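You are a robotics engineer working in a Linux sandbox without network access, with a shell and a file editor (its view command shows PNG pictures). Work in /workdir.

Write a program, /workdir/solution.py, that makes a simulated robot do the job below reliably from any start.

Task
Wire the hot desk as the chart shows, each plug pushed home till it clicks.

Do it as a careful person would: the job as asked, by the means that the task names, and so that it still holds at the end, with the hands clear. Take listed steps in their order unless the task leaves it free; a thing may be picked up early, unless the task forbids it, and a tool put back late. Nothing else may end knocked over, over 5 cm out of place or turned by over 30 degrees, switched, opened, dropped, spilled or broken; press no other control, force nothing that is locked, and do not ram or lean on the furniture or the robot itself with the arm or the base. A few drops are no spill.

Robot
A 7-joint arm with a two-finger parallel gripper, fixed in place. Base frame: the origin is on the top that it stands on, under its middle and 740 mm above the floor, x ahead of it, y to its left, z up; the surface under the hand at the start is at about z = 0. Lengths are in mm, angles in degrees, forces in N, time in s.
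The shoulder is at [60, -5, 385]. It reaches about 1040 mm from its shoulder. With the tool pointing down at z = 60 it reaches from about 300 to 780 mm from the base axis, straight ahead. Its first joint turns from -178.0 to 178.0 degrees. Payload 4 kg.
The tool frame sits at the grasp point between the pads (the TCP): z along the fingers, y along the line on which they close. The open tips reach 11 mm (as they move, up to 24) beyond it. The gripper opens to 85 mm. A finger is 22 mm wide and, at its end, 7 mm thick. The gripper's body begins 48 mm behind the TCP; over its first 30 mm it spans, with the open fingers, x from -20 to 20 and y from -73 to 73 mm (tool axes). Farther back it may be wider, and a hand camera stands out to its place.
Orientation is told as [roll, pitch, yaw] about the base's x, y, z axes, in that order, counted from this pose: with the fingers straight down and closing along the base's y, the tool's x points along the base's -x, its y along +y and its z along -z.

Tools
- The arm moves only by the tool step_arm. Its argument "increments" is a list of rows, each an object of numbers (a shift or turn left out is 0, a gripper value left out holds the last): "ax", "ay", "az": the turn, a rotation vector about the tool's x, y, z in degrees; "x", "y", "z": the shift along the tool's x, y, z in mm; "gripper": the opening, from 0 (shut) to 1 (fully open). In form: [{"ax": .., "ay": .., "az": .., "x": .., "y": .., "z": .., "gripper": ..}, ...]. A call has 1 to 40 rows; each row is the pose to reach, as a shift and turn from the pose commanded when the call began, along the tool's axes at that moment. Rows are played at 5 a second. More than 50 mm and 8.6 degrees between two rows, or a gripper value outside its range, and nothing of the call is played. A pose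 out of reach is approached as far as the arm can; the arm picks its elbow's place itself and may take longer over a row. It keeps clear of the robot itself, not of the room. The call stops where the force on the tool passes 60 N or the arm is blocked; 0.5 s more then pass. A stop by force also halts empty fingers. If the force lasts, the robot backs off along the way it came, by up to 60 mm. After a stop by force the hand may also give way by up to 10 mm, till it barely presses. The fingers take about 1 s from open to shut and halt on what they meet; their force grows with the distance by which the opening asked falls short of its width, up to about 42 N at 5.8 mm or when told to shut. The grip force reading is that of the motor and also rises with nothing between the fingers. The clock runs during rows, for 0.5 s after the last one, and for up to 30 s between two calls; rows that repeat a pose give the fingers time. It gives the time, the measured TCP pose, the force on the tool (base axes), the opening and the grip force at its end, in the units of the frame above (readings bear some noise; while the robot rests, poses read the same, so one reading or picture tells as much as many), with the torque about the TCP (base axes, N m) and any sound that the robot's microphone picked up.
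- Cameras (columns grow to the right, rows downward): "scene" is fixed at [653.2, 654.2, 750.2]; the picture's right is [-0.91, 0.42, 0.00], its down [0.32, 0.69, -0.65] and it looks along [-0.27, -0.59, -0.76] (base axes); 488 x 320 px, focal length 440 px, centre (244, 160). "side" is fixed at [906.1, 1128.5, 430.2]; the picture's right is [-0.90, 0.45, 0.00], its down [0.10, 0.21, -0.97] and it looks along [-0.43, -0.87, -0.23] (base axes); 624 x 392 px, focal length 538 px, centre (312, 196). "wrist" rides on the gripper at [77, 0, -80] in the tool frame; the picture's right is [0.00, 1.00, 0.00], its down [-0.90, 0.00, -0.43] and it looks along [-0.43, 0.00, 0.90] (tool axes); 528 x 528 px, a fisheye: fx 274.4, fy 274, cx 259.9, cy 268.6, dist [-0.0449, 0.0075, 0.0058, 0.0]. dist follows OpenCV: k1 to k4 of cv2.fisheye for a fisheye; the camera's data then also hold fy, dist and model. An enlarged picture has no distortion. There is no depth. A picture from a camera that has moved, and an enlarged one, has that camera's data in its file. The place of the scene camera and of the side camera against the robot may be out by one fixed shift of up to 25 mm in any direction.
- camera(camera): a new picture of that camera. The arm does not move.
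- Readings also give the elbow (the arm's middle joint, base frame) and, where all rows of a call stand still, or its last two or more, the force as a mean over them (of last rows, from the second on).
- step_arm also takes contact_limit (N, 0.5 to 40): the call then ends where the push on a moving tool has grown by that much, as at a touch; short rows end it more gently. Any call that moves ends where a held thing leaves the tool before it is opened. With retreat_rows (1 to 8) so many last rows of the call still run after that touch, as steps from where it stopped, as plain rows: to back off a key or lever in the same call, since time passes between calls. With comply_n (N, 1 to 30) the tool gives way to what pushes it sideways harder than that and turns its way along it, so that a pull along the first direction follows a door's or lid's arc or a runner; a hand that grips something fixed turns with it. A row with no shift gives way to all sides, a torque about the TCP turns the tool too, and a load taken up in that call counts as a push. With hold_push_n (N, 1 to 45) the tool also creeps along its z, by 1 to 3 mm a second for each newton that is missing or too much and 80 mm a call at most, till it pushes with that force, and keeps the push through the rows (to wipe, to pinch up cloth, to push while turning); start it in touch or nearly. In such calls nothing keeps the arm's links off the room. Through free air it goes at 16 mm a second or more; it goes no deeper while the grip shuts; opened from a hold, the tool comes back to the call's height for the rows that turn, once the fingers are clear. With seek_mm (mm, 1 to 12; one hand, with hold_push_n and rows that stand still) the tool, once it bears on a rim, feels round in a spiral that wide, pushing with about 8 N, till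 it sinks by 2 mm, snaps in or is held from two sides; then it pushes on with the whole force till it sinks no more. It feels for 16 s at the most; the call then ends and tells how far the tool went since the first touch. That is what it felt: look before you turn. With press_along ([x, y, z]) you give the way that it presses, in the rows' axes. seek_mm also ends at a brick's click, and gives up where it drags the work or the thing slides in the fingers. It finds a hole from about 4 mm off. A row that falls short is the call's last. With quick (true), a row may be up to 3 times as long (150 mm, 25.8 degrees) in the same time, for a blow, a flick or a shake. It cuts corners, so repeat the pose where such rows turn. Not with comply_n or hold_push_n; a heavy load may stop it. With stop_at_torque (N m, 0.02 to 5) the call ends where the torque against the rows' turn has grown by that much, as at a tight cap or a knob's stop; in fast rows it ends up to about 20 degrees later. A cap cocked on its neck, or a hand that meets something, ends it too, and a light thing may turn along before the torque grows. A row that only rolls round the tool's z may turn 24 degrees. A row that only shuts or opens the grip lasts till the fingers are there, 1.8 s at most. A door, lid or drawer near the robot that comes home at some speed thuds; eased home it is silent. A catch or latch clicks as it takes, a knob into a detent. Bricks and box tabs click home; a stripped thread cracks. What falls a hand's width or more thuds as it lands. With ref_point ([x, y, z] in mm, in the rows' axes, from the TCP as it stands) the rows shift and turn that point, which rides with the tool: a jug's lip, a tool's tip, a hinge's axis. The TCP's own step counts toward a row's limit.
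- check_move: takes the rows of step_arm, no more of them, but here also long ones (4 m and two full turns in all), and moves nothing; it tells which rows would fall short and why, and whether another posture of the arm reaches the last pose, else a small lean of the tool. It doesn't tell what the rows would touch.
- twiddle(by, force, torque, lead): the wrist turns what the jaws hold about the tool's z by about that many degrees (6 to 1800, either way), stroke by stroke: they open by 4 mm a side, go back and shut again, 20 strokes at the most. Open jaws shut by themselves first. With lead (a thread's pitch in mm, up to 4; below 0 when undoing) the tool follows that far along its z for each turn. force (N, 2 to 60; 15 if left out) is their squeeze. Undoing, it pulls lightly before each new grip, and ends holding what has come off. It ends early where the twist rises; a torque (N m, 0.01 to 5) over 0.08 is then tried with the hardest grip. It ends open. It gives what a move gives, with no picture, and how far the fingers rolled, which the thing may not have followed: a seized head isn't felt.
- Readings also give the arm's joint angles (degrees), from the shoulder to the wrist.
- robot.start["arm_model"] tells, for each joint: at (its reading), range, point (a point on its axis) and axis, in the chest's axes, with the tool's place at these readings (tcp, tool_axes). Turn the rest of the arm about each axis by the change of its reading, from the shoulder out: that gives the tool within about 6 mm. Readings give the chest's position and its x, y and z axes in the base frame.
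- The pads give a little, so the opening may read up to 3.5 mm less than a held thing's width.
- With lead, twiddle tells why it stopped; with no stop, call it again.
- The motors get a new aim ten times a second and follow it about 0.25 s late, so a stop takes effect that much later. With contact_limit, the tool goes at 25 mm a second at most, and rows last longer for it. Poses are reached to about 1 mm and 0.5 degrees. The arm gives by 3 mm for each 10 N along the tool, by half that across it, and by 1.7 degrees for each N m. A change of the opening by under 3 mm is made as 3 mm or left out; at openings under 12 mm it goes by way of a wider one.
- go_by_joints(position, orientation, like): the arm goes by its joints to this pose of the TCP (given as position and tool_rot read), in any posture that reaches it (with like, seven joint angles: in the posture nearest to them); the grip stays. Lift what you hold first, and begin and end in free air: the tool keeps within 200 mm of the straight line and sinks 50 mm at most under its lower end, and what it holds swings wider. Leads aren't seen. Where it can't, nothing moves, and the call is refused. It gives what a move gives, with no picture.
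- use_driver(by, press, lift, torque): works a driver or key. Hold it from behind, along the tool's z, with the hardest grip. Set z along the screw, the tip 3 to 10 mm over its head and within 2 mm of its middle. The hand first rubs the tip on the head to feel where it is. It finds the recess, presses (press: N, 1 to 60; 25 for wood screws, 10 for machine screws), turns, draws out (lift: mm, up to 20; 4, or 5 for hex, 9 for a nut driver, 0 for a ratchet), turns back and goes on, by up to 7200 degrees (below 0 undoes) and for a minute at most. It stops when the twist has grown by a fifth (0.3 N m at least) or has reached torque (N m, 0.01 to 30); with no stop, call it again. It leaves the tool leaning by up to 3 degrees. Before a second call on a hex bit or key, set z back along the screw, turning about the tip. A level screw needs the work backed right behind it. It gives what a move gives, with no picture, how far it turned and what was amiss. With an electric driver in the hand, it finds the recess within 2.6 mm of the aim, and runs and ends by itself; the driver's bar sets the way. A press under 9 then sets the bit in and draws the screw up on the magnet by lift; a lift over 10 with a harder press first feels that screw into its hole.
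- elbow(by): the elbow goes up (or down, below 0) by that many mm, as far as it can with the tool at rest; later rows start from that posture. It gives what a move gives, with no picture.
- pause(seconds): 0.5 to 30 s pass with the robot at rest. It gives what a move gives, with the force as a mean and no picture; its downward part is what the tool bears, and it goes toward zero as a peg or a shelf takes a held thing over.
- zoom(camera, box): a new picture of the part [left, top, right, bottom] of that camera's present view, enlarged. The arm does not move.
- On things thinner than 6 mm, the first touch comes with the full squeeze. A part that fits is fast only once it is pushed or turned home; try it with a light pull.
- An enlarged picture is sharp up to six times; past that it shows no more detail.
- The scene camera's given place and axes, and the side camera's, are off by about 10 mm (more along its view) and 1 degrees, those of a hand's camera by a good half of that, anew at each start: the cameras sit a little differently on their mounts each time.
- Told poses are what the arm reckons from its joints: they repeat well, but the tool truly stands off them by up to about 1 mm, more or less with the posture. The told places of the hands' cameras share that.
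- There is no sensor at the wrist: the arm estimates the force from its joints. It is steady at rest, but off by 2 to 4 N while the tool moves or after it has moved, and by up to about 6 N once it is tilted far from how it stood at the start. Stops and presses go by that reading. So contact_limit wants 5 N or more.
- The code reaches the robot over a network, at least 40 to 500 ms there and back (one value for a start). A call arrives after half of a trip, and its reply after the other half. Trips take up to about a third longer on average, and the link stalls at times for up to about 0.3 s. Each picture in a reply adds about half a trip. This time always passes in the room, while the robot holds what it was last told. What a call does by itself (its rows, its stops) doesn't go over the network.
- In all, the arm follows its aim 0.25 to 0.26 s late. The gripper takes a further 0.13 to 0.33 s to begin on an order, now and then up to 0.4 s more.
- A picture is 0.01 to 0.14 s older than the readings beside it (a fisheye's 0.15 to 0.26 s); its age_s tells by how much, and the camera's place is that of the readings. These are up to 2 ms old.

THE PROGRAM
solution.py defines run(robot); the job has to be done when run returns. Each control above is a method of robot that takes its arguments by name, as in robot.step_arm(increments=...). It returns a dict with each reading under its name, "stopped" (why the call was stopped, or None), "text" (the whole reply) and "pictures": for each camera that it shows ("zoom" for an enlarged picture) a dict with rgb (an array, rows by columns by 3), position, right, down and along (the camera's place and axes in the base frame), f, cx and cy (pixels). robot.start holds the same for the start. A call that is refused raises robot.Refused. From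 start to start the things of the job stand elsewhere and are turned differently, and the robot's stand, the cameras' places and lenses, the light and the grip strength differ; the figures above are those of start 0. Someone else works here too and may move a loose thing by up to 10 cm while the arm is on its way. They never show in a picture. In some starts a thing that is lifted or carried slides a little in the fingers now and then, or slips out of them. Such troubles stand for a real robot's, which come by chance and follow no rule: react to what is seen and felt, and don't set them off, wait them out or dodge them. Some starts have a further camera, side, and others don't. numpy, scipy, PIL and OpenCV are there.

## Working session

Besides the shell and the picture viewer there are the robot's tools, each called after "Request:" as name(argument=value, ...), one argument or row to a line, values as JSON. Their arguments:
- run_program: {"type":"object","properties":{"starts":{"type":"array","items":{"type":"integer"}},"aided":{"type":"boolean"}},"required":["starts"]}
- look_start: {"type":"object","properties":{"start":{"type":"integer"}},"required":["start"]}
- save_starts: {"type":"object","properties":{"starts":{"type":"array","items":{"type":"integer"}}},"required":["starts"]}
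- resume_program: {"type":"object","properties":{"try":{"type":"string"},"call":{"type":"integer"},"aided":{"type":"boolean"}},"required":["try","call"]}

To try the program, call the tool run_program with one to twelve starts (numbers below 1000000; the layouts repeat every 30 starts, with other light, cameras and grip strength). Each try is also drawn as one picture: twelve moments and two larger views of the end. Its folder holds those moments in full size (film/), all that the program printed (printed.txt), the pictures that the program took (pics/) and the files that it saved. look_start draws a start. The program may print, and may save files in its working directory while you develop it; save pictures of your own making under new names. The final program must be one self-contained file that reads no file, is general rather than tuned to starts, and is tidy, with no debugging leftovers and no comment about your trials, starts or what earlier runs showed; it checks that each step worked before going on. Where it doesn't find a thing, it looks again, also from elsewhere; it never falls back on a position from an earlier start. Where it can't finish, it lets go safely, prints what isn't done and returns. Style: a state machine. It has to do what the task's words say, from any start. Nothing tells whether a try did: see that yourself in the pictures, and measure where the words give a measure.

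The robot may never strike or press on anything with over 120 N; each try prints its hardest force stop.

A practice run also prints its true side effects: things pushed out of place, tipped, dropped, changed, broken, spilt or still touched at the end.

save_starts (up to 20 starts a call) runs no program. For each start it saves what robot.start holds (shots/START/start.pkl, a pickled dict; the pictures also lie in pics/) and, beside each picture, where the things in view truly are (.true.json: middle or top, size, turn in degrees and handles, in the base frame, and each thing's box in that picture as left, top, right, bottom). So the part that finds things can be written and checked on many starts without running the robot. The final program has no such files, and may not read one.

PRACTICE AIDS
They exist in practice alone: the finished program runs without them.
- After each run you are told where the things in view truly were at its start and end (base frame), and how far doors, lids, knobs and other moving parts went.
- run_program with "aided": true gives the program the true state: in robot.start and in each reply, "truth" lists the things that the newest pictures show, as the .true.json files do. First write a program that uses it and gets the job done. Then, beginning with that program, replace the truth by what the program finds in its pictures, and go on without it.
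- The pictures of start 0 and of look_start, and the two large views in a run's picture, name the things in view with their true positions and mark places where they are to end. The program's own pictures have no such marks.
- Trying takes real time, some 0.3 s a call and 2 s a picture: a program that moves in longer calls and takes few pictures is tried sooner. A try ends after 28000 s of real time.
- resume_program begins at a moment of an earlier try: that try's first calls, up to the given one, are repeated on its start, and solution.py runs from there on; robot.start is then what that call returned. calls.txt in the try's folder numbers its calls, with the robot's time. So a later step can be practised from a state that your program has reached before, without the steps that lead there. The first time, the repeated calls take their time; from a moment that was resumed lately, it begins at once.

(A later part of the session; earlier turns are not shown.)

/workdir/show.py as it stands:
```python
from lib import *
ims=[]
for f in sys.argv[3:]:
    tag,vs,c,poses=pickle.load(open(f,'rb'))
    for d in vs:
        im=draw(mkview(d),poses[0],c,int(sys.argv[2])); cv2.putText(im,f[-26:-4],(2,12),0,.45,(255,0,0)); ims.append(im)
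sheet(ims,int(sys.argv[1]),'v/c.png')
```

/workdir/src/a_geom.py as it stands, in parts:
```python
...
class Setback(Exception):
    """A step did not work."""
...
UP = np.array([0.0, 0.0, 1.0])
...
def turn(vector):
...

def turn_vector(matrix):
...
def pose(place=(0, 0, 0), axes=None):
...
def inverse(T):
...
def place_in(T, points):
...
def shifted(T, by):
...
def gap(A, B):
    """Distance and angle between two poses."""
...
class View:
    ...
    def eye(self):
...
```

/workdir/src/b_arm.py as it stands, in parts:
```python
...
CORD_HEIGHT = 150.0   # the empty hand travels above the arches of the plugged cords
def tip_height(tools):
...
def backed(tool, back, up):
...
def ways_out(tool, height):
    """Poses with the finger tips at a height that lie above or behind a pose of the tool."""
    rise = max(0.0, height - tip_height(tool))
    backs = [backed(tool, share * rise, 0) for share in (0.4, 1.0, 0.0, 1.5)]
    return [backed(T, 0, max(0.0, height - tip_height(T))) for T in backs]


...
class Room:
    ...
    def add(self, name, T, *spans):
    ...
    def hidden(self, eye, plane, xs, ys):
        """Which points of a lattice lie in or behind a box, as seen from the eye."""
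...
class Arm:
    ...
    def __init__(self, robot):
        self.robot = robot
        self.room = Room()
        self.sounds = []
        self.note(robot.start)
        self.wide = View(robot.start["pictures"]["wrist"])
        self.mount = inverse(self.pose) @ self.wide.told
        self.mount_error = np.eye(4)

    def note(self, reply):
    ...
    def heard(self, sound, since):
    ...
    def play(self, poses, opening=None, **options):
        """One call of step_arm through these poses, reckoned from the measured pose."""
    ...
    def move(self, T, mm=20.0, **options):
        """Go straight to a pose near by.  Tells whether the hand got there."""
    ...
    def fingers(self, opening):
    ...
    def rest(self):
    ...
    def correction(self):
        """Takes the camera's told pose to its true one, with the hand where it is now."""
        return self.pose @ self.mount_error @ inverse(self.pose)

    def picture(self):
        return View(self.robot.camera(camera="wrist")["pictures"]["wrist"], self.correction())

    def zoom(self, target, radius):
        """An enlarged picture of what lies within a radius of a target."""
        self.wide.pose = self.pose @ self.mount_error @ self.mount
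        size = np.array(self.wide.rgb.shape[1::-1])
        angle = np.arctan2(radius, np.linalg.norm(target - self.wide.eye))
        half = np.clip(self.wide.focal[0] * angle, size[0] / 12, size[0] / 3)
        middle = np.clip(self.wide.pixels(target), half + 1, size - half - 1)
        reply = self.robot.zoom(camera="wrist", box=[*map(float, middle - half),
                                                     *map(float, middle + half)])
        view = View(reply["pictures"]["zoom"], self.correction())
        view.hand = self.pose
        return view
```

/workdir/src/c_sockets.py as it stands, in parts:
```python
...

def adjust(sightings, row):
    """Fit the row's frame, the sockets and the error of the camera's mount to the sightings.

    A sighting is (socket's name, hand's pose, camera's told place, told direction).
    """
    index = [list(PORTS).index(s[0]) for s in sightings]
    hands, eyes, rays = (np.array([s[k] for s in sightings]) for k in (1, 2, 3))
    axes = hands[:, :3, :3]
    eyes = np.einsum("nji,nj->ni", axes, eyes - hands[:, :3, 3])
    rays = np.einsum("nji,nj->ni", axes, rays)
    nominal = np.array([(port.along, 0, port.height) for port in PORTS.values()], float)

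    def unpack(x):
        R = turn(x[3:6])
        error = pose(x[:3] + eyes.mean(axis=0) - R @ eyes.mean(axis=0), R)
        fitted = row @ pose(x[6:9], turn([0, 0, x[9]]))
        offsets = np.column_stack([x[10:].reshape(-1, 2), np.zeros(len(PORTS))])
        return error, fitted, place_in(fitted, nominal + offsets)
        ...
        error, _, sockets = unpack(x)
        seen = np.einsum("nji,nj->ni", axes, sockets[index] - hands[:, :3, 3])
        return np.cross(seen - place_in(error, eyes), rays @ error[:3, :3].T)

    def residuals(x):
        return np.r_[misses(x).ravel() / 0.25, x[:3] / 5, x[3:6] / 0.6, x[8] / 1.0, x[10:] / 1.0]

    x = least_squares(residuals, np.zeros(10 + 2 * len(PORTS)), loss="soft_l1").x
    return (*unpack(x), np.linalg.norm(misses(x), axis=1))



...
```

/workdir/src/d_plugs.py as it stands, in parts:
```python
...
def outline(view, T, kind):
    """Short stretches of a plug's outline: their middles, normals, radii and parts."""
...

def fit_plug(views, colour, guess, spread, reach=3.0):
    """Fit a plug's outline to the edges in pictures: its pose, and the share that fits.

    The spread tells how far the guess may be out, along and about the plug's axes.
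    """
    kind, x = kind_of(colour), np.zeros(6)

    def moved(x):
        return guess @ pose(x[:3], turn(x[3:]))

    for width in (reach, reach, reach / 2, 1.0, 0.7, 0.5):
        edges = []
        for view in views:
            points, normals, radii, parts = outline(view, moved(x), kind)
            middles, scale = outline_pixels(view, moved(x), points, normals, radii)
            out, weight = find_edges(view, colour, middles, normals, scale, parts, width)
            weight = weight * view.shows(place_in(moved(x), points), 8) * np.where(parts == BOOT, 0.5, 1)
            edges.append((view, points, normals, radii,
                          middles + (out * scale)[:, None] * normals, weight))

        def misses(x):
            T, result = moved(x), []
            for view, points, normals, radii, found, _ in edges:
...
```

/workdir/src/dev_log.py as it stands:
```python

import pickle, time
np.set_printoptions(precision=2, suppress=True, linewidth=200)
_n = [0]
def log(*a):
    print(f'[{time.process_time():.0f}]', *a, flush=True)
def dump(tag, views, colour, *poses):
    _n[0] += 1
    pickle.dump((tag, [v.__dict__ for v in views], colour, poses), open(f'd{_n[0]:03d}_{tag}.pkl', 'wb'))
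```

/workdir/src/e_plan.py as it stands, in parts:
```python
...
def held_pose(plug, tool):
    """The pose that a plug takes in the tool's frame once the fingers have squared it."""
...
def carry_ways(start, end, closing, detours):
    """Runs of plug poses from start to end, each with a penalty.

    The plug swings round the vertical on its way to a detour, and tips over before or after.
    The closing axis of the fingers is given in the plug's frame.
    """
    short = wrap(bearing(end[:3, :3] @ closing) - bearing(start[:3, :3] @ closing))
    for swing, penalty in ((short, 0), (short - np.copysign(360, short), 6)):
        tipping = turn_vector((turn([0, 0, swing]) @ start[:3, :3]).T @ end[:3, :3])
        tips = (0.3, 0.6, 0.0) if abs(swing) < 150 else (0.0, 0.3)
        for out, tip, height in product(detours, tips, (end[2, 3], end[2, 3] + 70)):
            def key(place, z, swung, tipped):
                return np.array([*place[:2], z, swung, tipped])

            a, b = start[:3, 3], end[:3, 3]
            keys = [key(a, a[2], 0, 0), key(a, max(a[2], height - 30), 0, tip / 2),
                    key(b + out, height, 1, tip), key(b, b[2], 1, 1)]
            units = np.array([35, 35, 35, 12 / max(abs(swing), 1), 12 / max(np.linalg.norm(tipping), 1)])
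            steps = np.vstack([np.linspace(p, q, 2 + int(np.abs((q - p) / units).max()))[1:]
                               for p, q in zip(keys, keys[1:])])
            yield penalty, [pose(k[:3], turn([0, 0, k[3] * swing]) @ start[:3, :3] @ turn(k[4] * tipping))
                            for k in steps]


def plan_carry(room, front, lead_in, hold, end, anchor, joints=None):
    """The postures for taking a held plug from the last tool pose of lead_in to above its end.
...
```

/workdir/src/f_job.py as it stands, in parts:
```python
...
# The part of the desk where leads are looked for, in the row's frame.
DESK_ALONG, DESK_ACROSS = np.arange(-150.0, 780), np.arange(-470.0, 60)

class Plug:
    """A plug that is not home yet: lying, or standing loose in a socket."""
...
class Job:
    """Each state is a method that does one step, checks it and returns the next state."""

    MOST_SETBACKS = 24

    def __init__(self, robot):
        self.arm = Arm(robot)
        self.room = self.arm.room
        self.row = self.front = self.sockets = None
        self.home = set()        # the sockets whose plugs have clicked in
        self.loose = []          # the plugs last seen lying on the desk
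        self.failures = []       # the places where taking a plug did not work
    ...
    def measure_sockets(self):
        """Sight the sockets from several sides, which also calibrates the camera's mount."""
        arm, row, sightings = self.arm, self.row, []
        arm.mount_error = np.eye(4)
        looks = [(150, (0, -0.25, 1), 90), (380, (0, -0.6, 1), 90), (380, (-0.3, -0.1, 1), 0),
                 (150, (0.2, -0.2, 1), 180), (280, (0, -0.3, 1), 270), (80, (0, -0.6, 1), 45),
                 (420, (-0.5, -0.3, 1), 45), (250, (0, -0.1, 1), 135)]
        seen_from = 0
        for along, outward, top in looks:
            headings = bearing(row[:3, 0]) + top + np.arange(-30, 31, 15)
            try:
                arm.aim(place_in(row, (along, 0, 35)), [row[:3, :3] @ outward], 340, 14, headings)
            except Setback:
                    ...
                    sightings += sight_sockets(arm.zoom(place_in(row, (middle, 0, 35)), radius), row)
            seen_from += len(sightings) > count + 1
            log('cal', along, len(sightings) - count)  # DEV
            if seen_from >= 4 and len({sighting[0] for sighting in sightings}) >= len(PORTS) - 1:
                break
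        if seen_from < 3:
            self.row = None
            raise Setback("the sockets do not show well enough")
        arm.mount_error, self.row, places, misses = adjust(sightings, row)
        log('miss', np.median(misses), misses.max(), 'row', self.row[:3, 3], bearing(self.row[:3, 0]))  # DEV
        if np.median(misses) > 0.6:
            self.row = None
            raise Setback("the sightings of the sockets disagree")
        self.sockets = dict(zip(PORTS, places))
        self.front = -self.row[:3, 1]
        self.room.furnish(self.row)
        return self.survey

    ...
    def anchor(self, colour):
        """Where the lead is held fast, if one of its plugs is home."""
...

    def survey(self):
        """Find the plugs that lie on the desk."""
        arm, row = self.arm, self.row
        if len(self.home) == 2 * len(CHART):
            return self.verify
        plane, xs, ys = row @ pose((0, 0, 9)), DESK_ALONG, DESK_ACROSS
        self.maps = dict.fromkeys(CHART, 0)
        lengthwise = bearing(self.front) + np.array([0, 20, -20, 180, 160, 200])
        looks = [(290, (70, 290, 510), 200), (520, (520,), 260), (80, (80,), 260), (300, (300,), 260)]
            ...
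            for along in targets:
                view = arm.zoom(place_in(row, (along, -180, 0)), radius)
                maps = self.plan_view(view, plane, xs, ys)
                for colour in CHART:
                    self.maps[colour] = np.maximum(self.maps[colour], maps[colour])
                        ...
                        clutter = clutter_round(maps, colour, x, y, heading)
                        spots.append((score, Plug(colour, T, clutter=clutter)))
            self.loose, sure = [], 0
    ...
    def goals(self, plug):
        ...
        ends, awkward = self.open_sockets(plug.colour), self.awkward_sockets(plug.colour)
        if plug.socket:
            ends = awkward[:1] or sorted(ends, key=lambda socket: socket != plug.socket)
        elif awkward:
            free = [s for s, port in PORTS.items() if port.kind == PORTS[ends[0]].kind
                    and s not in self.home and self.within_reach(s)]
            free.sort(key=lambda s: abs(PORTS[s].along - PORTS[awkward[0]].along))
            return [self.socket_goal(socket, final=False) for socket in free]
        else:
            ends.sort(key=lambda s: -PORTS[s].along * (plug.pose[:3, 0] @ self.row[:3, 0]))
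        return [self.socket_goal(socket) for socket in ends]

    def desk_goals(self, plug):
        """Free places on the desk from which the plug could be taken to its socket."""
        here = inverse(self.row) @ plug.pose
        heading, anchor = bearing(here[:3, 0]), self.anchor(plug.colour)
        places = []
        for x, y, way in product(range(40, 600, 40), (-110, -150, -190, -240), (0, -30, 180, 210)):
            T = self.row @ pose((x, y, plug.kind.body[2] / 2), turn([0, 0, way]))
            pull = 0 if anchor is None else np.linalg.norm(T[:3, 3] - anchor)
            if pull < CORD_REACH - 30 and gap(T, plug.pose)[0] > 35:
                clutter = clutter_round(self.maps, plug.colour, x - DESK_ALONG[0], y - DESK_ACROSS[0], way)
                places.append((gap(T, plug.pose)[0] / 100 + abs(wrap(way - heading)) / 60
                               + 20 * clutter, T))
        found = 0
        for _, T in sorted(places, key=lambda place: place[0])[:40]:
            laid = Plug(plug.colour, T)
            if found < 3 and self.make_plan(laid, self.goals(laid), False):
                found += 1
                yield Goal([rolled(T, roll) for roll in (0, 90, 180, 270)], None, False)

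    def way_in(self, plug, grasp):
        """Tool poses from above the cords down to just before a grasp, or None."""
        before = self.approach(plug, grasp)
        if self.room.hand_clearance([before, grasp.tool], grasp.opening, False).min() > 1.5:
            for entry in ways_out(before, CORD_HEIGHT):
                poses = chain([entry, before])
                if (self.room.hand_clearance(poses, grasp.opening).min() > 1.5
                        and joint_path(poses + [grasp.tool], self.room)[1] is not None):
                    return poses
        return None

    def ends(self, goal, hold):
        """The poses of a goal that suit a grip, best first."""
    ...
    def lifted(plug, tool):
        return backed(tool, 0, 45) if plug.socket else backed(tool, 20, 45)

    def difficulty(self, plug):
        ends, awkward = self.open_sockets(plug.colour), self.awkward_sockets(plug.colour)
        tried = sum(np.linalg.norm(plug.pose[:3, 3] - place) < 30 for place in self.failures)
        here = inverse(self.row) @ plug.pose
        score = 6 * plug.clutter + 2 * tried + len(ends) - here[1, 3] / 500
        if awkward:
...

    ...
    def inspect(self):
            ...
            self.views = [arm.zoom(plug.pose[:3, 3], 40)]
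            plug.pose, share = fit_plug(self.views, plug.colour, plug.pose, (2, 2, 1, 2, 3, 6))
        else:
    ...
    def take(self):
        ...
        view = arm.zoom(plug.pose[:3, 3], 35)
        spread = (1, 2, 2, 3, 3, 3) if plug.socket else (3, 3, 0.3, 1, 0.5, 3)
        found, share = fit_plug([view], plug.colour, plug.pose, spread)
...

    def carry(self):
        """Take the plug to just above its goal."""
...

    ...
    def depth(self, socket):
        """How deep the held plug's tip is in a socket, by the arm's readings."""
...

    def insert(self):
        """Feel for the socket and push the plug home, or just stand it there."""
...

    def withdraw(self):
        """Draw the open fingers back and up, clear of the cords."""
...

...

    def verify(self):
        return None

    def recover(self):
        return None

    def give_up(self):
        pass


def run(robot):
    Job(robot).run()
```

```bash
cd /workdir && python3 - <<'E'
s=open('src/b_arm.py').read()
s=s.replace('''    backs = [backed(tool, share * rise, 0) for share in (0.4, 1.0, 0.0, 1.5)]
    return''','''    upright = pose(tool[:3, 3], tool[:3, :3] @ turn(40 * np.cross(UP, -tool[2, :3])))
    backs = [backed(tool, share * rise, 0) for share in (0.4, 1.0, 0.0, 1.5)] + [upright]
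    return''')
s=s.replace('''        self.mount_error = np.eye(4)
''','''        self.mount_error = np.eye(4)   # of the camera's told pose, in the tool's frame
        self.drift = np.zeros(3)       # of the camera's told place, in the base frame
''').replace("return self.pose @ self.mount_error @ inverse(self.pose)","return self.pose @ self.mount_error @ inverse(shifted(self.pose, self.drift))")
a=s.index('    def picture(self)'); b=s.index('    def zoom(self')
s=s[:a]+s[b:]
open('src/b_arm.py','w').write(s)

s=open('src/c_sockets.py').read()
s=s.replace('''    eyes = np.einsum("nji,nj->ni", axes, eyes - hands[:, :3, 3])
''','''    drift = camera_drift(hands, eyes)
    eyes = np.einsum("nji,nj->ni", axes, eyes - drift - hands[:, :3, 3])
''').replace("return (*unpack(x), np.linalg.norm","return (drift, *unpack(x), np.linalg.norm")
s=s.replace('''def adjust(sightings, row):
    """Fit the row's frame, the sockets and the error of the camera's mount to the sightings.
''','''def camera_drift(hands, eyes):
    """The fixed shift by which the camera's told places stand off the hand's readings."""
    terms = np.vstack([np.hstack([T[:3, :3], np.eye(3)]) for T in hands])
    small = np.diag([0, 0, 0, 1, 1, 1]) * len(hands) / 100
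    return np.linalg.solve(terms.T @ terms + small, terms.T @ (eyes - hands[:, :3, 3]).ravel())[3:]


def adjust(sightings, row):
    """Fit the camera's drift and mount, the row's frame and the sockets to the sightings.
''')
open('src/c_sockets.py','w').write(s)

s=open('src/d_plugs.py').read()
s=s.replace("def fit_plug(views, colour, guess, spread, reach=3.0):","def fit_plug(views, colour, guess, spread, reach=3.0, floor=-np.inf):")
s=s.replace('''along and about the plug's axes.
''','''along and about the plug's axes.
    What lies under the floor's height is hidden.
''')
s=s.replace('''            points, normals, radii, parts = outline(view, moved(x), kind)
''','''            stretches = outline(view, moved(x), kind)
            shown = place_in(moved(x), stretches[0])[:, 2] > floor
            points, normals, radii, parts = (values[shown] for values in stretches)
''')
s+='''
def fit_held(view, colour, hold, slack):
    """Fit a plug between the fingers, where it may have slid by the slack: its pose and share."""
    narrow = abs(hold[1, 2]) > 0.7
    spread = (3, 3, 0.4, 1, 1, 6) if narrow else (3, 0.4, 3, 1, 6, 1)
    fits = [fit_plug([view], colour, view.hand @ shifted(hold, shift) , spread)
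            for shift in slack]
    T, share = max(fits, key=lambda fit: fit[1])
    if fits[0][1] > share - 0.06:
        T, share = fits[0]
    return inverse(view.hand) @ T, share

'''
open('src/d_plugs.py','w').write(s)

s=open('src/e_plan.py').read()
s=s.replace("key(a, max(a[2], height - 30), 0, tip / 2)","key(a, max(a[2], height - 30), 0, 0.8 * tip)")
open('src/e_plan.py','w').write(s)

s=open('src/f_job.py').read()
s=s.replace("np.arange(-470.0, 60)","np.arange(-470.0, -26)")
s=s.replace("        arm.mount_error = np.eye(4)\n","        arm.drift, arm.mount_error = np.zeros(3), np.eye(4)\n").replace("arm.mount_error, self.row, places, misses = adjust","arm.drift, arm.mount_error, self.row, places, misses = adjust").replace("log('miss',","log('drift', arm.drift, 'miss',")
s=s.replace("backed(tool, 20, 45)","backed(tool, 8, 32)")
s=s.replace("spots.append((score, Plug","spots.append((score - 0.12 * self.tries_at(T), Plug")
s=s.replace('''        tried = sum(np.linalg.norm(plug.pose[:3, 3] - place) < 30 for place in self.failures)
''','').replace("2 * tried +","2 * self.tries_at(plug.pose) +")
s=s.replace('''    def survey(self):''','''    def tries_at(self, T):
        return sum(np.linalg.norm(T[:3, 3] - place) < 20 for place in self.failures)

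    def survey(self):''')
s=s.replace("fit_plug(self.views, plug.colour, plug.pose, (2, 2, 1, 2, 3, 6))","fit_plug(self.views, plug.colour, plug.pose, (2, 1, 1, 2, 2, 6),\n                                        floor=self.sockets[plug.socket][2])")
a=s.index('        spread = (1, 2, 2, 3, 3, 3)'); b=s.index('    def carry(self')
s=s[:a]+'''        if plug.socket:
            found, share = fit_plug(self.views + [view], plug.colour, plug.pose, (2, 2, 2, 3, 5, 5),
                                    floor=self.sockets[plug.socket][2])
        else:
            found, share = fit_plug([view], plug.colour, plug.pose, (3, 3, 0.1, 0.3, 0.1, 3))
        log('  last look', round(share, 2), (inverse(plug.pose) @ found)[:3, 3], turn_vector((inverse(plug.pose) @ found)[:3, :3]))  # DEV
        dump('last', [view], plug.colour, found)  # DEV
        if share < 0.45:
            raise Setback(f"the {plug.colour} plug has moved")
        tool = shifted(grasp.tool, found[:3, 3] - plug.pose[:3, 3])
        plug.pose = found
        if not arm.move(tool, contact_limit=10):
            raise Setback("the fingers met something beside the plug")
        arm.fingers(0)
        if abs(arm.opening - grasp.width + 0.3) > 2.0:
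            raise Setback(f"the fingers did not close on the {plug.colour} plug alone")
        self.hold = held_pose(plug.pose, arm.pose)
        self.hold_seen, share = self.see_hold(self.hold)
        if share < 0.4:
            raise Setback(f"the {plug.colour} plug does not sit well in the fingers")
        along = (inverse(self.hold) @ self.hold_seen)[0, 3]
        self.hold = self.hold @ pose((along * (abs(along) > 1.2), 0, 0))
        if not arm.move(self.lifted(plug, arm.pose), contact_limit=25):
            raise Setback(f"the {plug.colour} plug does not come up")
        return self.carry

    def see_hold(self, expected):
        """Fit the held plug in a picture: its pose in the tool's frame, and the share that fits."""
        arm = self.arm
        arm.rest()
        view = arm.zoom(place_in(arm.pose @ self.hold, (4, 0, 0)), 32)
        seen, share = fit_held(view, self.plug.colour, expected)
        change = inverse(expected) @ seen  # DEV
        log('  hold', round(arm.opening, 1), round(share, 2), change[:3, 3], turn_vector(change[:3, :3]))  # DEV
        dump('hold', [view], self.plug.colour, view.hand @ seen, view.hand @ expected)  # DEV
        return seen, share

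    def check_hold(self):
        """See that the plug is still in the fingers, and allow for any slide.

        The fit has a steady bias at this angle of view, so only its change is used.
        """
        if self.arm.opening < self.plan.grasp.width - 4:
            self.hold = None
            raise Setback(f"the {self.plug.colour} plug has slipped out")
        seen, share = self.see_hold(self.hold_seen)
        if share < 0.4:
            raise Setback(f"the {self.plug.colour} plug has shifted far in the fingers")
        if gap(seen, self.hold_seen)[0] > 0.7 or gap(seen, self.hold_seen)[1] > 2.5:
            self.hold = held_pose(seen @ inverse(self.hold_seen) @ self.hold, np.eye(4))
            self.hold_seen = seen

'''+s[b:]
a=s.index('    def insert(self'); b=s.index('    def withdraw')
s=s[:a]+'''    def press(self, T, force, **options):
        self.arm.play([T] * 8, hold_push_n=force, press_along=(-self.arm.pose[2, :3]).tolist(), **options)

    def insert(self):
        """Feel for the socket and push the plug home, or just stand it there."""
        arm, plug, (_, socket, final) = self.arm, self.plug, self.plan.goal
        since = len(arm.sounds)
        for aside in ((0, 0), (2.5, 2.5), (-2.5, -2.5)):
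            start = self.plan.end @ pose((0, *aside)) @ inverse(self.hold)
            arm.move(shifted(start, 4 * UP))
            arm.move(start, contact_limit=8)
            self.press(arm.pose, 24 if final else 6, seek_mm=5)
            log('  push', socket, round(self.depth(socket), 1), arm.sounds[since:], (inverse(self.plan.end) @ arm.pose @ self.hold)[1:3, 3], str(arm.stopped)[17:70])  # DEV
            if final and self.depth(socket) > 2.5:
                self.rock(socket, since)
            if final and arm.heard("snap", since):
                self.home.add(socket)
                self.plug = None
                return self.release
            if not final and self.depth(socket) > 4:
                self.plug = Plug(plug.colour, arm.pose @ self.hold, socket)
                return self.release
            arm.move(shifted(arm.pose, (self.depth(socket) + 12) * UP), contact_limit=30)
            self.check_hold()
        raise Setback(f"the {plug.colour} plug did not go into {socket}")

    def rock(self, socket, since):
        """Rock a plug that sticks in its socket to and fro while pushing, until it clicks."""
        arm = self.arm
        for angle in (0, 3, -3, -3, -3, 3, 3, 3, 3, 3, -3, -3, -3, -3, -3, -3, 3, 3, 3):
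            if arm.heard("snap", since) or arm.opening < self.plan.grasp.width - 4:
                return
            pivot = pose(self.sockets[socket] - 3 * UP, arm.pose[:3, :3])
            self.press(pivot @ pose(axes=turn([0, angle, 0])) @ inverse(pivot) @ arm.pose, 22)
            log('  rock', angle, round(self.depth(socket), 1), arm.sounds[since:], arm.force)  # DEV

'''+s[b:]
a=s.index('    def verify(self')
s=s[:a]+'''    def verify(self):
        return None

    def recover(self):
        """After a setback: put down what is held, get the hand clear and look again."""
        arm = self.arm
        if self.hold is not None and arm.opening > self.plan.grasp.width - 4:
            arm.move(shifted(arm.pose, max(0, 90 - tip_height(arm.pose)) * UP), contact_limit=20)
            held = Plug(self.plug.colour, arm.pose @ self.hold)
            for goal in self.desk_goals(held):
                end, = self.ends(goal, self.hold)
                if plan_carry(self.room, self.front, [arm.pose], self.hold, end,
                              self.anchor(held.colour), arm.joints):
                    self.plan = self.plan._replace(goal=goal, end=end)
                    return self.carry
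        self.hold = None
        arm.fingers(30)
        if tip_height(arm.pose) < CORD_HEIGHT - 20:
            self.withdraw()
        return self.survey if self.sockets else self.find_devices

    def give_up(self):
        pass


def run(robot):
    Job(robot).run()
'''
s=s.replace("MOST_SETBACKS = 24","MOST_SETBACKS = 6")
open('src/f_job.py','w').write(s)
s=open('src/d_plugs.py').read()
a=s.index('def fit_held')
s=s[:a]+'''def fit_held(view, colour, expected):
    """Fit a plug between the fingers, where it may have slid: its pose in the tool, and share."""
    narrow = abs(expected[1, 2]) > 0.7
    spread = (3, 3, 0.4, 1, 1, 6) if narrow else (3, 0.4, 3, 1, 6, 1)
    fits = [fit_plug([view], colour, view.hand @ expected @ pose((slid, 0, 0)), spread)
            for slid in (0, 4, -4, 8, -8, 13)]
    best = max(share for _, share in fits)
    T, share = next(fit for fit in fits if fit[1] > best - 0.05)
    return inverse(view.hand) @ T, share

'''
open('src/d_plugs.py','w').write(s)
E
cat >> src/dev_log.py <<'E'
import atexit
_out = open('log.txt', 'w')
def log(*a):
    print(f'[{time.process_time():.0f}]', *a, file=_out, flush=True)
_print = print
def print(*a, **k):
    if 'file' in k: return _print(*a, **k)
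    _print(*a, **k); _print('!!', *a, file=_out, flush=True)
E
./build.sh
```

```text
1597 solution.py
```

Request:
run_program(
  starts=[0,21],
)

```text
start 0: the program ran to its end; ended at 1182 s after 542 calls; force stops 0; side effects: white lead b is still touched; white lead is still touched; picture: runs/016_start0/film.png
truly, at the start (base frame, mm): blue lead middle [346.0, 177.0, 4.0]; blue plug middle [464.0, 339.0, 7.0], turned -42.0 degrees; blue plug middle [229.0, 15.0, 7.0], turned 138.0 degrees; white lead middle [369.0, 186.0, 2.0]; white plug middle [540.0, 286.0, 5.0], turned -54.0 degrees; white plug middle [202.0, 82.0, 5.0], turned 132.0 degrees; yellow lead middle [311.0, -13.0, 3.0]; yellow plug middle [416.0, 160.0, 7.0], turned -31.0 degrees; yellow plug middle [207.0, -187.0, 7.0], turned 149.0 degrees; black lead middle [469.0, 100.0, 3.0]; black plug middle [598.0, 254.0, 6.0], turned -40.0 degrees; black plug middle [340.0, -54.0, 6.0], turned 140.0 degrees; wiring chart middle [678.0, -80.0, 140.0], turned -137.0 degrees; thumb nut middle [728.0, 424.0, 7.0], turned 45.0 degrees; corner brush middle [677.0, 476.0, 11.0], turned 45.0 degrees
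truly, at the end (base frame, mm): blue lead middle [587.0, 69.0, 141.0]; blue plug middle [623.0, 149.0, 44.0], turned 45.0 degrees; blue plug middle [495.0, 21.0, 52.0], turned 45.0 degrees; white lead middle [584.0, 177.0, 36.0]; white plug middle [723.0, 277.0, 14.0], turned -23.0 degrees; white plug middle [511.0, 193.0, 19.0], turned -45.0 degrees; yellow lead middle [447.0, -93.0, 119.0]; yellow plug middle [459.0, -14.0, 52.0], turned 45.0 degrees; yellow plug middle [352.0, -122.0, 42.0], turned 45.0 degrees; black lead middle [538.0, 99.0, 53.0]; black plug middle [654.0, 180.0, 45.0], turned 45.0 degrees; black plug middle [377.0, 6.0, 6.0], turned 121.0 degrees; wiring chart middle [678.0, -80.0, 140.0], turned -137.0 degrees; thumb nut middle [728.0, 424.0, 7.0], turned 45.0 degrees; corner brush middle [677.0, 476.0, 11.0], turned 45.0 degrees; axle plate middle [817.0, 393.0, 14.0], turned -45.0 degrees
carry: the white plug has shifted far in the fingers
insert: the white plug did not go into dock USB
carry: something is in the way above the goal
carry: something is in the way above the goal
carry: something is in the way above the goal
carry: something is in the way above the goal
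Not done: white lead at dock USB, white lead at light USB, black lead at panel POWER

start 21: the program ran to its end; ended at 733 s after 332 calls; force stops 0; side effects: white lead a is still touched; picture: runs/016_start21/film.png
truly, at the start (base frame, mm): blue lead middle [567.0, 210.0, 3.0]; blue plug middle [366.0, 188.0, 7.0], turned 96.0 degrees; blue plug middle [768.0, 232.0, 7.0], turned -84.0 degrees; white lead middle [434.0, 268.0, 3.0]; white plug middle [242.0, 324.0, 5.0], turned 74.0 degrees; white plug middle [626.0, 212.0, 6.0], turned -107.0 degrees; yellow lead middle [663.0, 290.0, 3.0]; yellow plug middle [461.0, 304.0, 8.0], turned 85.0 degrees; yellow plug middle [866.0, 286.0, 7.0], turned -90.0 degrees; black lead middle [566.0, 295.0, 3.0]; black plug middle [368.0, 267.0, 7.0], turned 102.0 degrees; black plug middle [765.0, 318.0, 6.0], turned -83.0 degrees
truly, at the end (base frame, mm): blue lead middle [566.0, 215.0, 3.0]; blue plug middle [366.0, 188.0, 7.0], turned 96.0 degrees; blue plug middle [767.0, 232.0, 7.0], turned -86.0 degrees; white lead middle [462.0, 333.0, 24.0]; white plug middle [330.0, 278.0, 12.0], turned 120.0 degrees; white plug middle [566.0, 226.0, 8.0], turned -162.0 degrees; yellow lead middle [889.0, 318.0, 61.0]; yellow plug middle [898.0, 173.0, 8.0], turned -57.0 degrees; yellow plug middle [787.0, 384.0, 42.0], turned 180.0 degrees; black lead middle [452.0, 443.0, 107.0]; black plug middle [360.0, 386.0, 46.0], turned 87.0 degrees; black plug middle [535.0, 385.0, 53.0], turned -180.0 degrees; thumb nut middle [135.0, 265.0, 7.0], turned 180.0 degrees; corner brush middle [135.0, 192.0, 11.0], turned 180.0 degrees; axle plate middle [95.0, 350.0, 14.0], turned 90.0 degrees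; plate rest middle [95.0, 395.0, 5.0], turned 0.0 degrees
insert: the white plug did not go into light USB
carry: something is in the way above the goal
carry: something is in the way above the goal
carry: something is in the way above the goal
carry: something is in the way above the goal
carry: something is in the way above the goal
Not done: blue lead at panel DATA, blue lead at dock DATA, white lead at dock USB, white lead at light USB, yellow lead at panel PHONE
```

```bash
cd /workdir && cat > lg.sh <<'E'
#!/bin/bash
grep -v -E 'spot|\] >|\] cal|\] row' /workdir/runs/$1/log.txt | sed -E 's/^\[[0-9]+\] +//; s/: it sank and bears again.*//; s/  +/ /g; s/\[ /[/g; s/\[\[20.0, 20.0\], \[20.0, 20.0\]\]//; s/pitch.roll//' | cut -c1-${2:-130}
E
chmod +x lg.sh; ./lg.sh 016_start21 | head -70
```

```text
drift [1.07 -0.24 0.69] miss 0.0502149006010724 0.25085771160109394 row [285.17 384.82 0.7 ] -0.049232526705642383
inspect yellow 0.81 [863.63 285.51 6.19]  [-0.28 1.62] [[2.5, 20.0], [20.0, 20.0]]
plan yellow ('panel SPARE', False) tool z [0.82 -0. -0.58] [19. 76. -20. 69. 125. 38. -128.]
last look 0.92 [-0.11 0.43 0.01] [-0.2 0.01 0.03]
hold 14.7 0.65 [0.15 -0.49 0.05] [1.86 8.04 0.96]
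hold 14.7 0.63 [1.96 0. -1.89] [0.78 -6.42 0.31]
push panel SPARE 8.0 [] [0.1 -1.26] it sank and bears again, or is held from two sides; 
inspect yellow 1.0 [685.28 384.87 58.12]  [-87.25 -1.19] 
plan yellow ('phone LINE', True) tool z [0.63 0.04 -0.78] [40. 58. -6. 86. 86. 28. 61.]
last look 1.0 [-0.88 0.03 0.65] [0.34 -0.15 0.07]
hold 13.3 0.68 [-0.57 -0.61 -0.28] [0.9 0.53 -1.57]
hold 13.3 0.76 [1.07 0.67 0.35] [-0.33 -0.09 1.98]
push phone LINE 14.3 ['snap'] [0.14 -0.41] it sank and bears again, or is held from two sides; 
no plan False yellow [898.99 176.29 9.7 ]
inspect black 0.83 [764.4 317.8 5.58]  [-0.98 0.98] [[2.5, 20.0], [2.5, 20.0]]
plan black ('panel POWER', True) tool z [0.73 0.1 -0.68] [20. 68. -21. 86. 127. 36. -132.]
last look 0.92 [0.21 0.22 -0.03] [0.01 0. -0.04]
hold 11.9 0.82 [1.09 -0.03 -3.76] [1.12 5.23 0.2 ]
hold 11.9 0.86 [1.48 -0.15 -1.79] [-1.31 3.99 -0.37]
push panel POWER 13.3 ['snap'] [-0.89 -1.7 ] it sank and bears again, or is held from two sides; 
inspect black 0.71 [348.83 260.69 8.02]  [-0.01 -8.46] 
plan black ('dock POWER', True) tool z [-0.69 -0.44 -0.57] [31. 86. -24. 42. -165. -110. -15.]
last look 0.76 [-0.25 -0.15 0.02] [-0.11 -0. 0.05]
hold 11.9 0.89 [2.41 -0.5 -6.75] [0.8 -0.61 -0.18]
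hold 11.9 0.69 [0.47 0.42 -0.96] [-0.12 1.64 0.14]
push dock POWER 10.1 [] [0.25 -2.04] 
rock 0 10.6 [] [-5.15 -9.15 19.74]
rock 3 11.0 [] [-5.51 -9.54 22.83]
rock -3 11.3 [] [-5.1 -7.03 20.97]
rock -3 11.0 [] [-4.84 -6.15 21.34]
rock -3 14.6 ['snap'] [-3.08 -6.56 18.76]
no plan False yellow [898.99 176.29 9.7 ]
inspect white 0.99 [240.73 324.42 5.58]  [-0.08 -0.11] 
plan white ('light USB', True) tool z [-0.71 0.21 -0.67] [17. 67. -21. 93. -17. 57. 146.]
last look 0.92 [-0.4 -0.18 -0.01] [0.03 -0. -0. ]
hold 16.1 0.76 [0.24 -0.51 0.59] [0.26 10.51 0.1 ]
hold 16.1 0.46 [-2.13 -0.06 4.29] [0.6 -4.01 0.37]
push light USB 2.2 [] [-0.49 -6.58] 
hold 16.1 0.56 [-3.02 0.47 9.47] [-0.3 -2.46 0.85]
push light USB 6.4 [] [8.26 -1.06] 
rock 0 9.5 [] [-0.52 -7.3 19.03]
rock 3 9.5 [] [-1.45 -10.81 22.91]
rock -3 9.7 [] [-1.07 -7.82 21.64]
rock -3 10.0 [] [-0.43 -6.92 21.55]
rock -3 9.8 [] [-0.88 -6.8 21.23]
rock 3 9.7 [] [-0.76 -7.65 22.92]
rock 3 9.7 [] [-2.26 -7.23 22.88]
rock 3 9.5 [] [-2.07 -8.02 22.83]
rock 3 9.4 [] [-0.5 -9.46 23.29]
rock 3 8.9 [] [0.63 -12.1 22.86]
rock -3 9.4 [] [0.28 -10.69 20.99]
rock -3 9.5 [] [-0.42 -8.36 21.31]
rock -3 9.7 [] [0.53 -8.03 20.98]
rock -3 9.8 [] [-0.31 -8.95 21.22]
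rock -3 9.7 [] [0.37 -8.47 21.53]
rock -3 9.7 [] [1. -6.65 21.16]
rock 3 9.8 [] [1.8 -7.13 22.66]
rock 3 9.8 [] [-0.18 -8.12 22.81]
rock 3 9.7 [] [-0.78 -9.79 22.54]
hold 16.1 0.46 [-4.88 -0.02 2.64] [0.23 2.97 0.27]
push light USB 5.1 [] [-4.9 1.09] it sank and bears again, or is held from two sides; 
rock 0 5.3 [] [-0.15 -3.87 19.18]
rock 3 5.1 [] [-0.02 -7.68 22.22]
rock -3 5.3 [] [0.19 -4.94 21.27]
rock -3 5.7 [] [0.53 -4.89 21.56]
rock -3 5.6 [] [1.75 -4.78 21.43]
rock 3 5.6 [] [1.05 -4.51 22.64]
rock 3 5.4 [] [0.74 -4.84 22.3 ]
rock 3 5.1 [] [-0.24 -7.77 23.02]
rock 3 4.9 [] [-0.57 -9.05 23.05]
```

View /workdir/runs/016_start0/film.png

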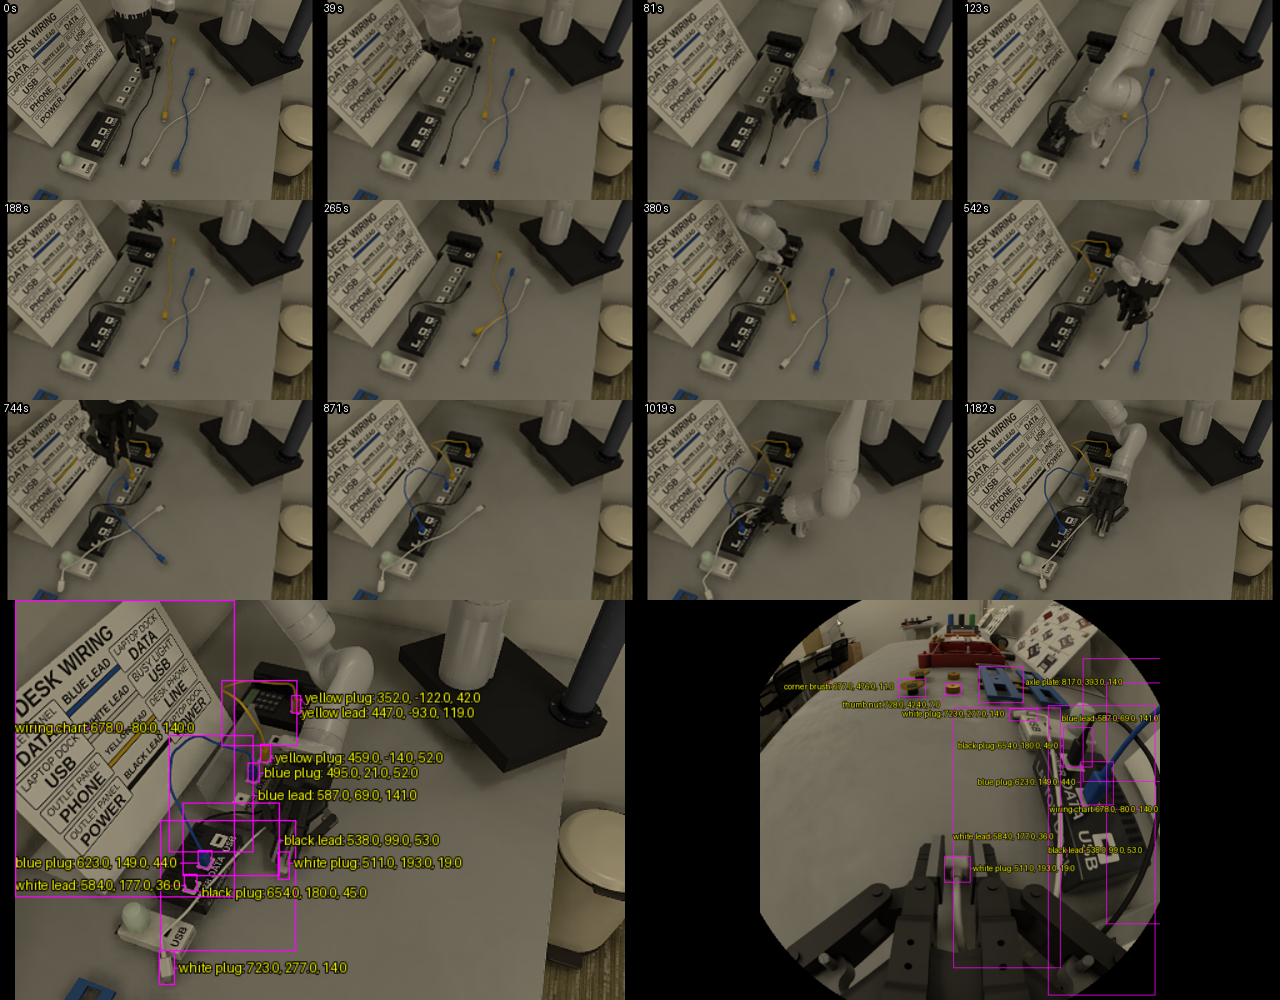

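```bash
cd /workdir && ls runs/016_start21/*hold.pkl | tr '\n' ' ' | sed 's/runs.016_start21.//g'; python3 show.py 6 264 $(ls runs/016_start21/*hold.pkl | head -12) $(ls runs/016_start0/*hold.pkl | head -24 | tail -12); ./lg.sh 016_start0 110 | grep -v -E 'rock|last look|inspect [a-z]* [01]' | head -64
```

```text
d003_hold.pkl d004_hold.pkl d007_hold.pkl d008_hold.pkl d011_hold.pkl d012_hold.pkl d015_hold.pkl d016_hold.pkl d019_hold.pkl d020_hold.pkl d021_hold.pkl d022_hold.pkl d023_hold.pkl drift [-0.37 0.97 0.52] miss 0.11474316717244998 0.17703832553859514 row [706.93 233.18 -0.16] -135.0020580955
no plan False yellow [207.7 -183.99 8.84]
no plan False yellow [414.19 158.24 8.84]
plan black ('dock POWER', True) tool z [-0.81 -0.07 -0.58] [34. 76. 38. 119. -140. 84. 154.]
hold 12.1 0.83 [-0.45 0.29 1.02] [-0.42 8.31 -1.52]
hold 12.1 0.83 [3.17 -0.41 -5.59] [-0.11 1.54 0.87]
push dock POWER 12.7 ['snap'] [-0.52 -7.38] it sank and bears again, or is held from two sides; 
no plan False black [407.11 4.09 8.84]
no plan False yellow [209.11 -185.41 8.84]
no plan True black [407.11 4.09 8.84]
no plan False yellow [415.6 156.82 8.84]
plan yellow (None, False) tool z [0.73 0.39 -0.57] [13. 73. -9. 137. -102. -52. -38.]
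hold 15.2 0.8 [1.11 -0.31 0.61] [0.64 9.43 1.91]
hold 15.2 0.77 [0.32 0. -0.78] [1.53 -4.54 0.42]
no plan False black [405.7 5.5 8.84]
plan yellow ('panel PHONE', False) tool z [0.82 0.09 -0.57] [-7. 76. -38. 115. 56. 81. 150.]
hold 14.9 0.69 [0.66 0.03 -1.16] [0.16 8.63 -0.16]
hold 14.9 0.74 [0. 0.07 -0.16] [-0.18 -5.26 0.48]
push panel PHONE 6.3 [] [-0.53 0.58] it sank and bears again, or is held from two sides; 
plan yellow ('phone LINE', True) tool z [0.51 0.06 -0.86] [15. 55. -0. 87. 20. 65. 17.]
hold 12.7 0.79 [0.11 0.64 -0.1 ] [-0.21 -0.12 3.64]
hold 12.7 0.89 [0.81 1.78 -0.24] [-0.25 -0.04 -9.02]
push phone LINE 9.4 [] [-1.33 -0.08] it sank and bears again, or is held from two sides; 
no plan False black [407.11 4.09 8.84]
plan yellow ('panel PHONE', True) tool z [-0.64 -0.47 -0.61] [-11. 65. 10. 117. 95. -62. 3.]
hold 14.9 0.7 [0.21 0.37 1.34] [-0.69 10.72 -1.39]
hold 15.2 0.7 [1.23 -0.25 -2.11] [0.39 -6.32 1.28]
push panel PHONE 6.9 [] [-0.24 0.5 ] 
no plan False black [407.11 4.09 8.84]
no plan True black [407.11 4.09 8.84]
plan white ('light USB', True) tool z [-0.77 0.27 -0.57] [59. 75. 27. 132. -4. -73. -35.]
hold 16.1 0.7 [-0.07 -0.26 1.83] [-0.18 10.67 0.1 ]
hold 16.1 0.4 [0.7 0.28 -0.93] [0.1 -2.46 -0.13]
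!! carry: the white plug has shifted far in the fingers
no plan False black [405.7 5.5 8.84]
no plan True black [405.7 5.5 8.84]
plan blue ('panel DATA', True) tool z [0.74 -0.33 -0.58] [-6. 78. -39. 85. 33. 89. 153.]
hold 14.9 0.7 [0.32 -0.4 -1.04] [0.86 2.76 0.03]
hold 15.2 0.62 [0.19 0.16 -0.16] [1.03 -1.02 1.42]
push panel DATA 13.3 ['snap'] [-0.36 0. ] it sank and bears again, or is held from two sides; 
no plan False black [405.7 2.68 8.84]
plan blue ('dock DATA', True) tool z [-0.38 -0.72 -0.58] [-0. 70. -5. 87. -58. 60. 153.]
hold 14.9 0.69 [0.06 0.53 0.69] [-1.15 8.68 -1.17]
hold 14.9 0.74 [1.04 -0.68 -2. ] [0.21 -6.93 0.96]
push dock DATA 7.2 [] [-1.46 0.29] it sank and bears again, or is held from two sides; 
no plan False black [407.11 4.09 8.84]
no plan True black [407.11 4.09 8.84]
plan white ('dock USB', True) tool z [0.7 -0.43 -0.57] [6. 86. -34. 46. 24. 109. 162.]
hold 16.1 0.71 [0.25 -0.04 -0.28] [-0.24 2.14 0.15]
hold 16.1 0.44 [-4.83 0.78 7.33] [-0.62 -3.29 0.02]
push dock USB 1.7 [] [5.62 4.1 ] 
hold 16.1 0.42 [-0.19 -0.12 1.07] [0.2 -4.88 -0.09]
push dock USB 4.0 [] [9.88 12.34] 
hold 16.1 0.46 [2.52 0.32 0.32] [-0.44 10.78 -2.51]
push dock USB 8.3 [] [3.84 2.7 ] 
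hold 16.1 0.67 [4.06 -0.25 0.26] [-0. 3.33 -0.06]
!! insert: the white plug did not go into dock USB
!! carry: something is in the way above the goal
!! carry: something is in the way above the goal
!! carry: something is in the way above the goal
!! carry: something is in the way above the goal
!! Not done: white lead at dock USB, white lead at light USB, black lead at panel POWER
```

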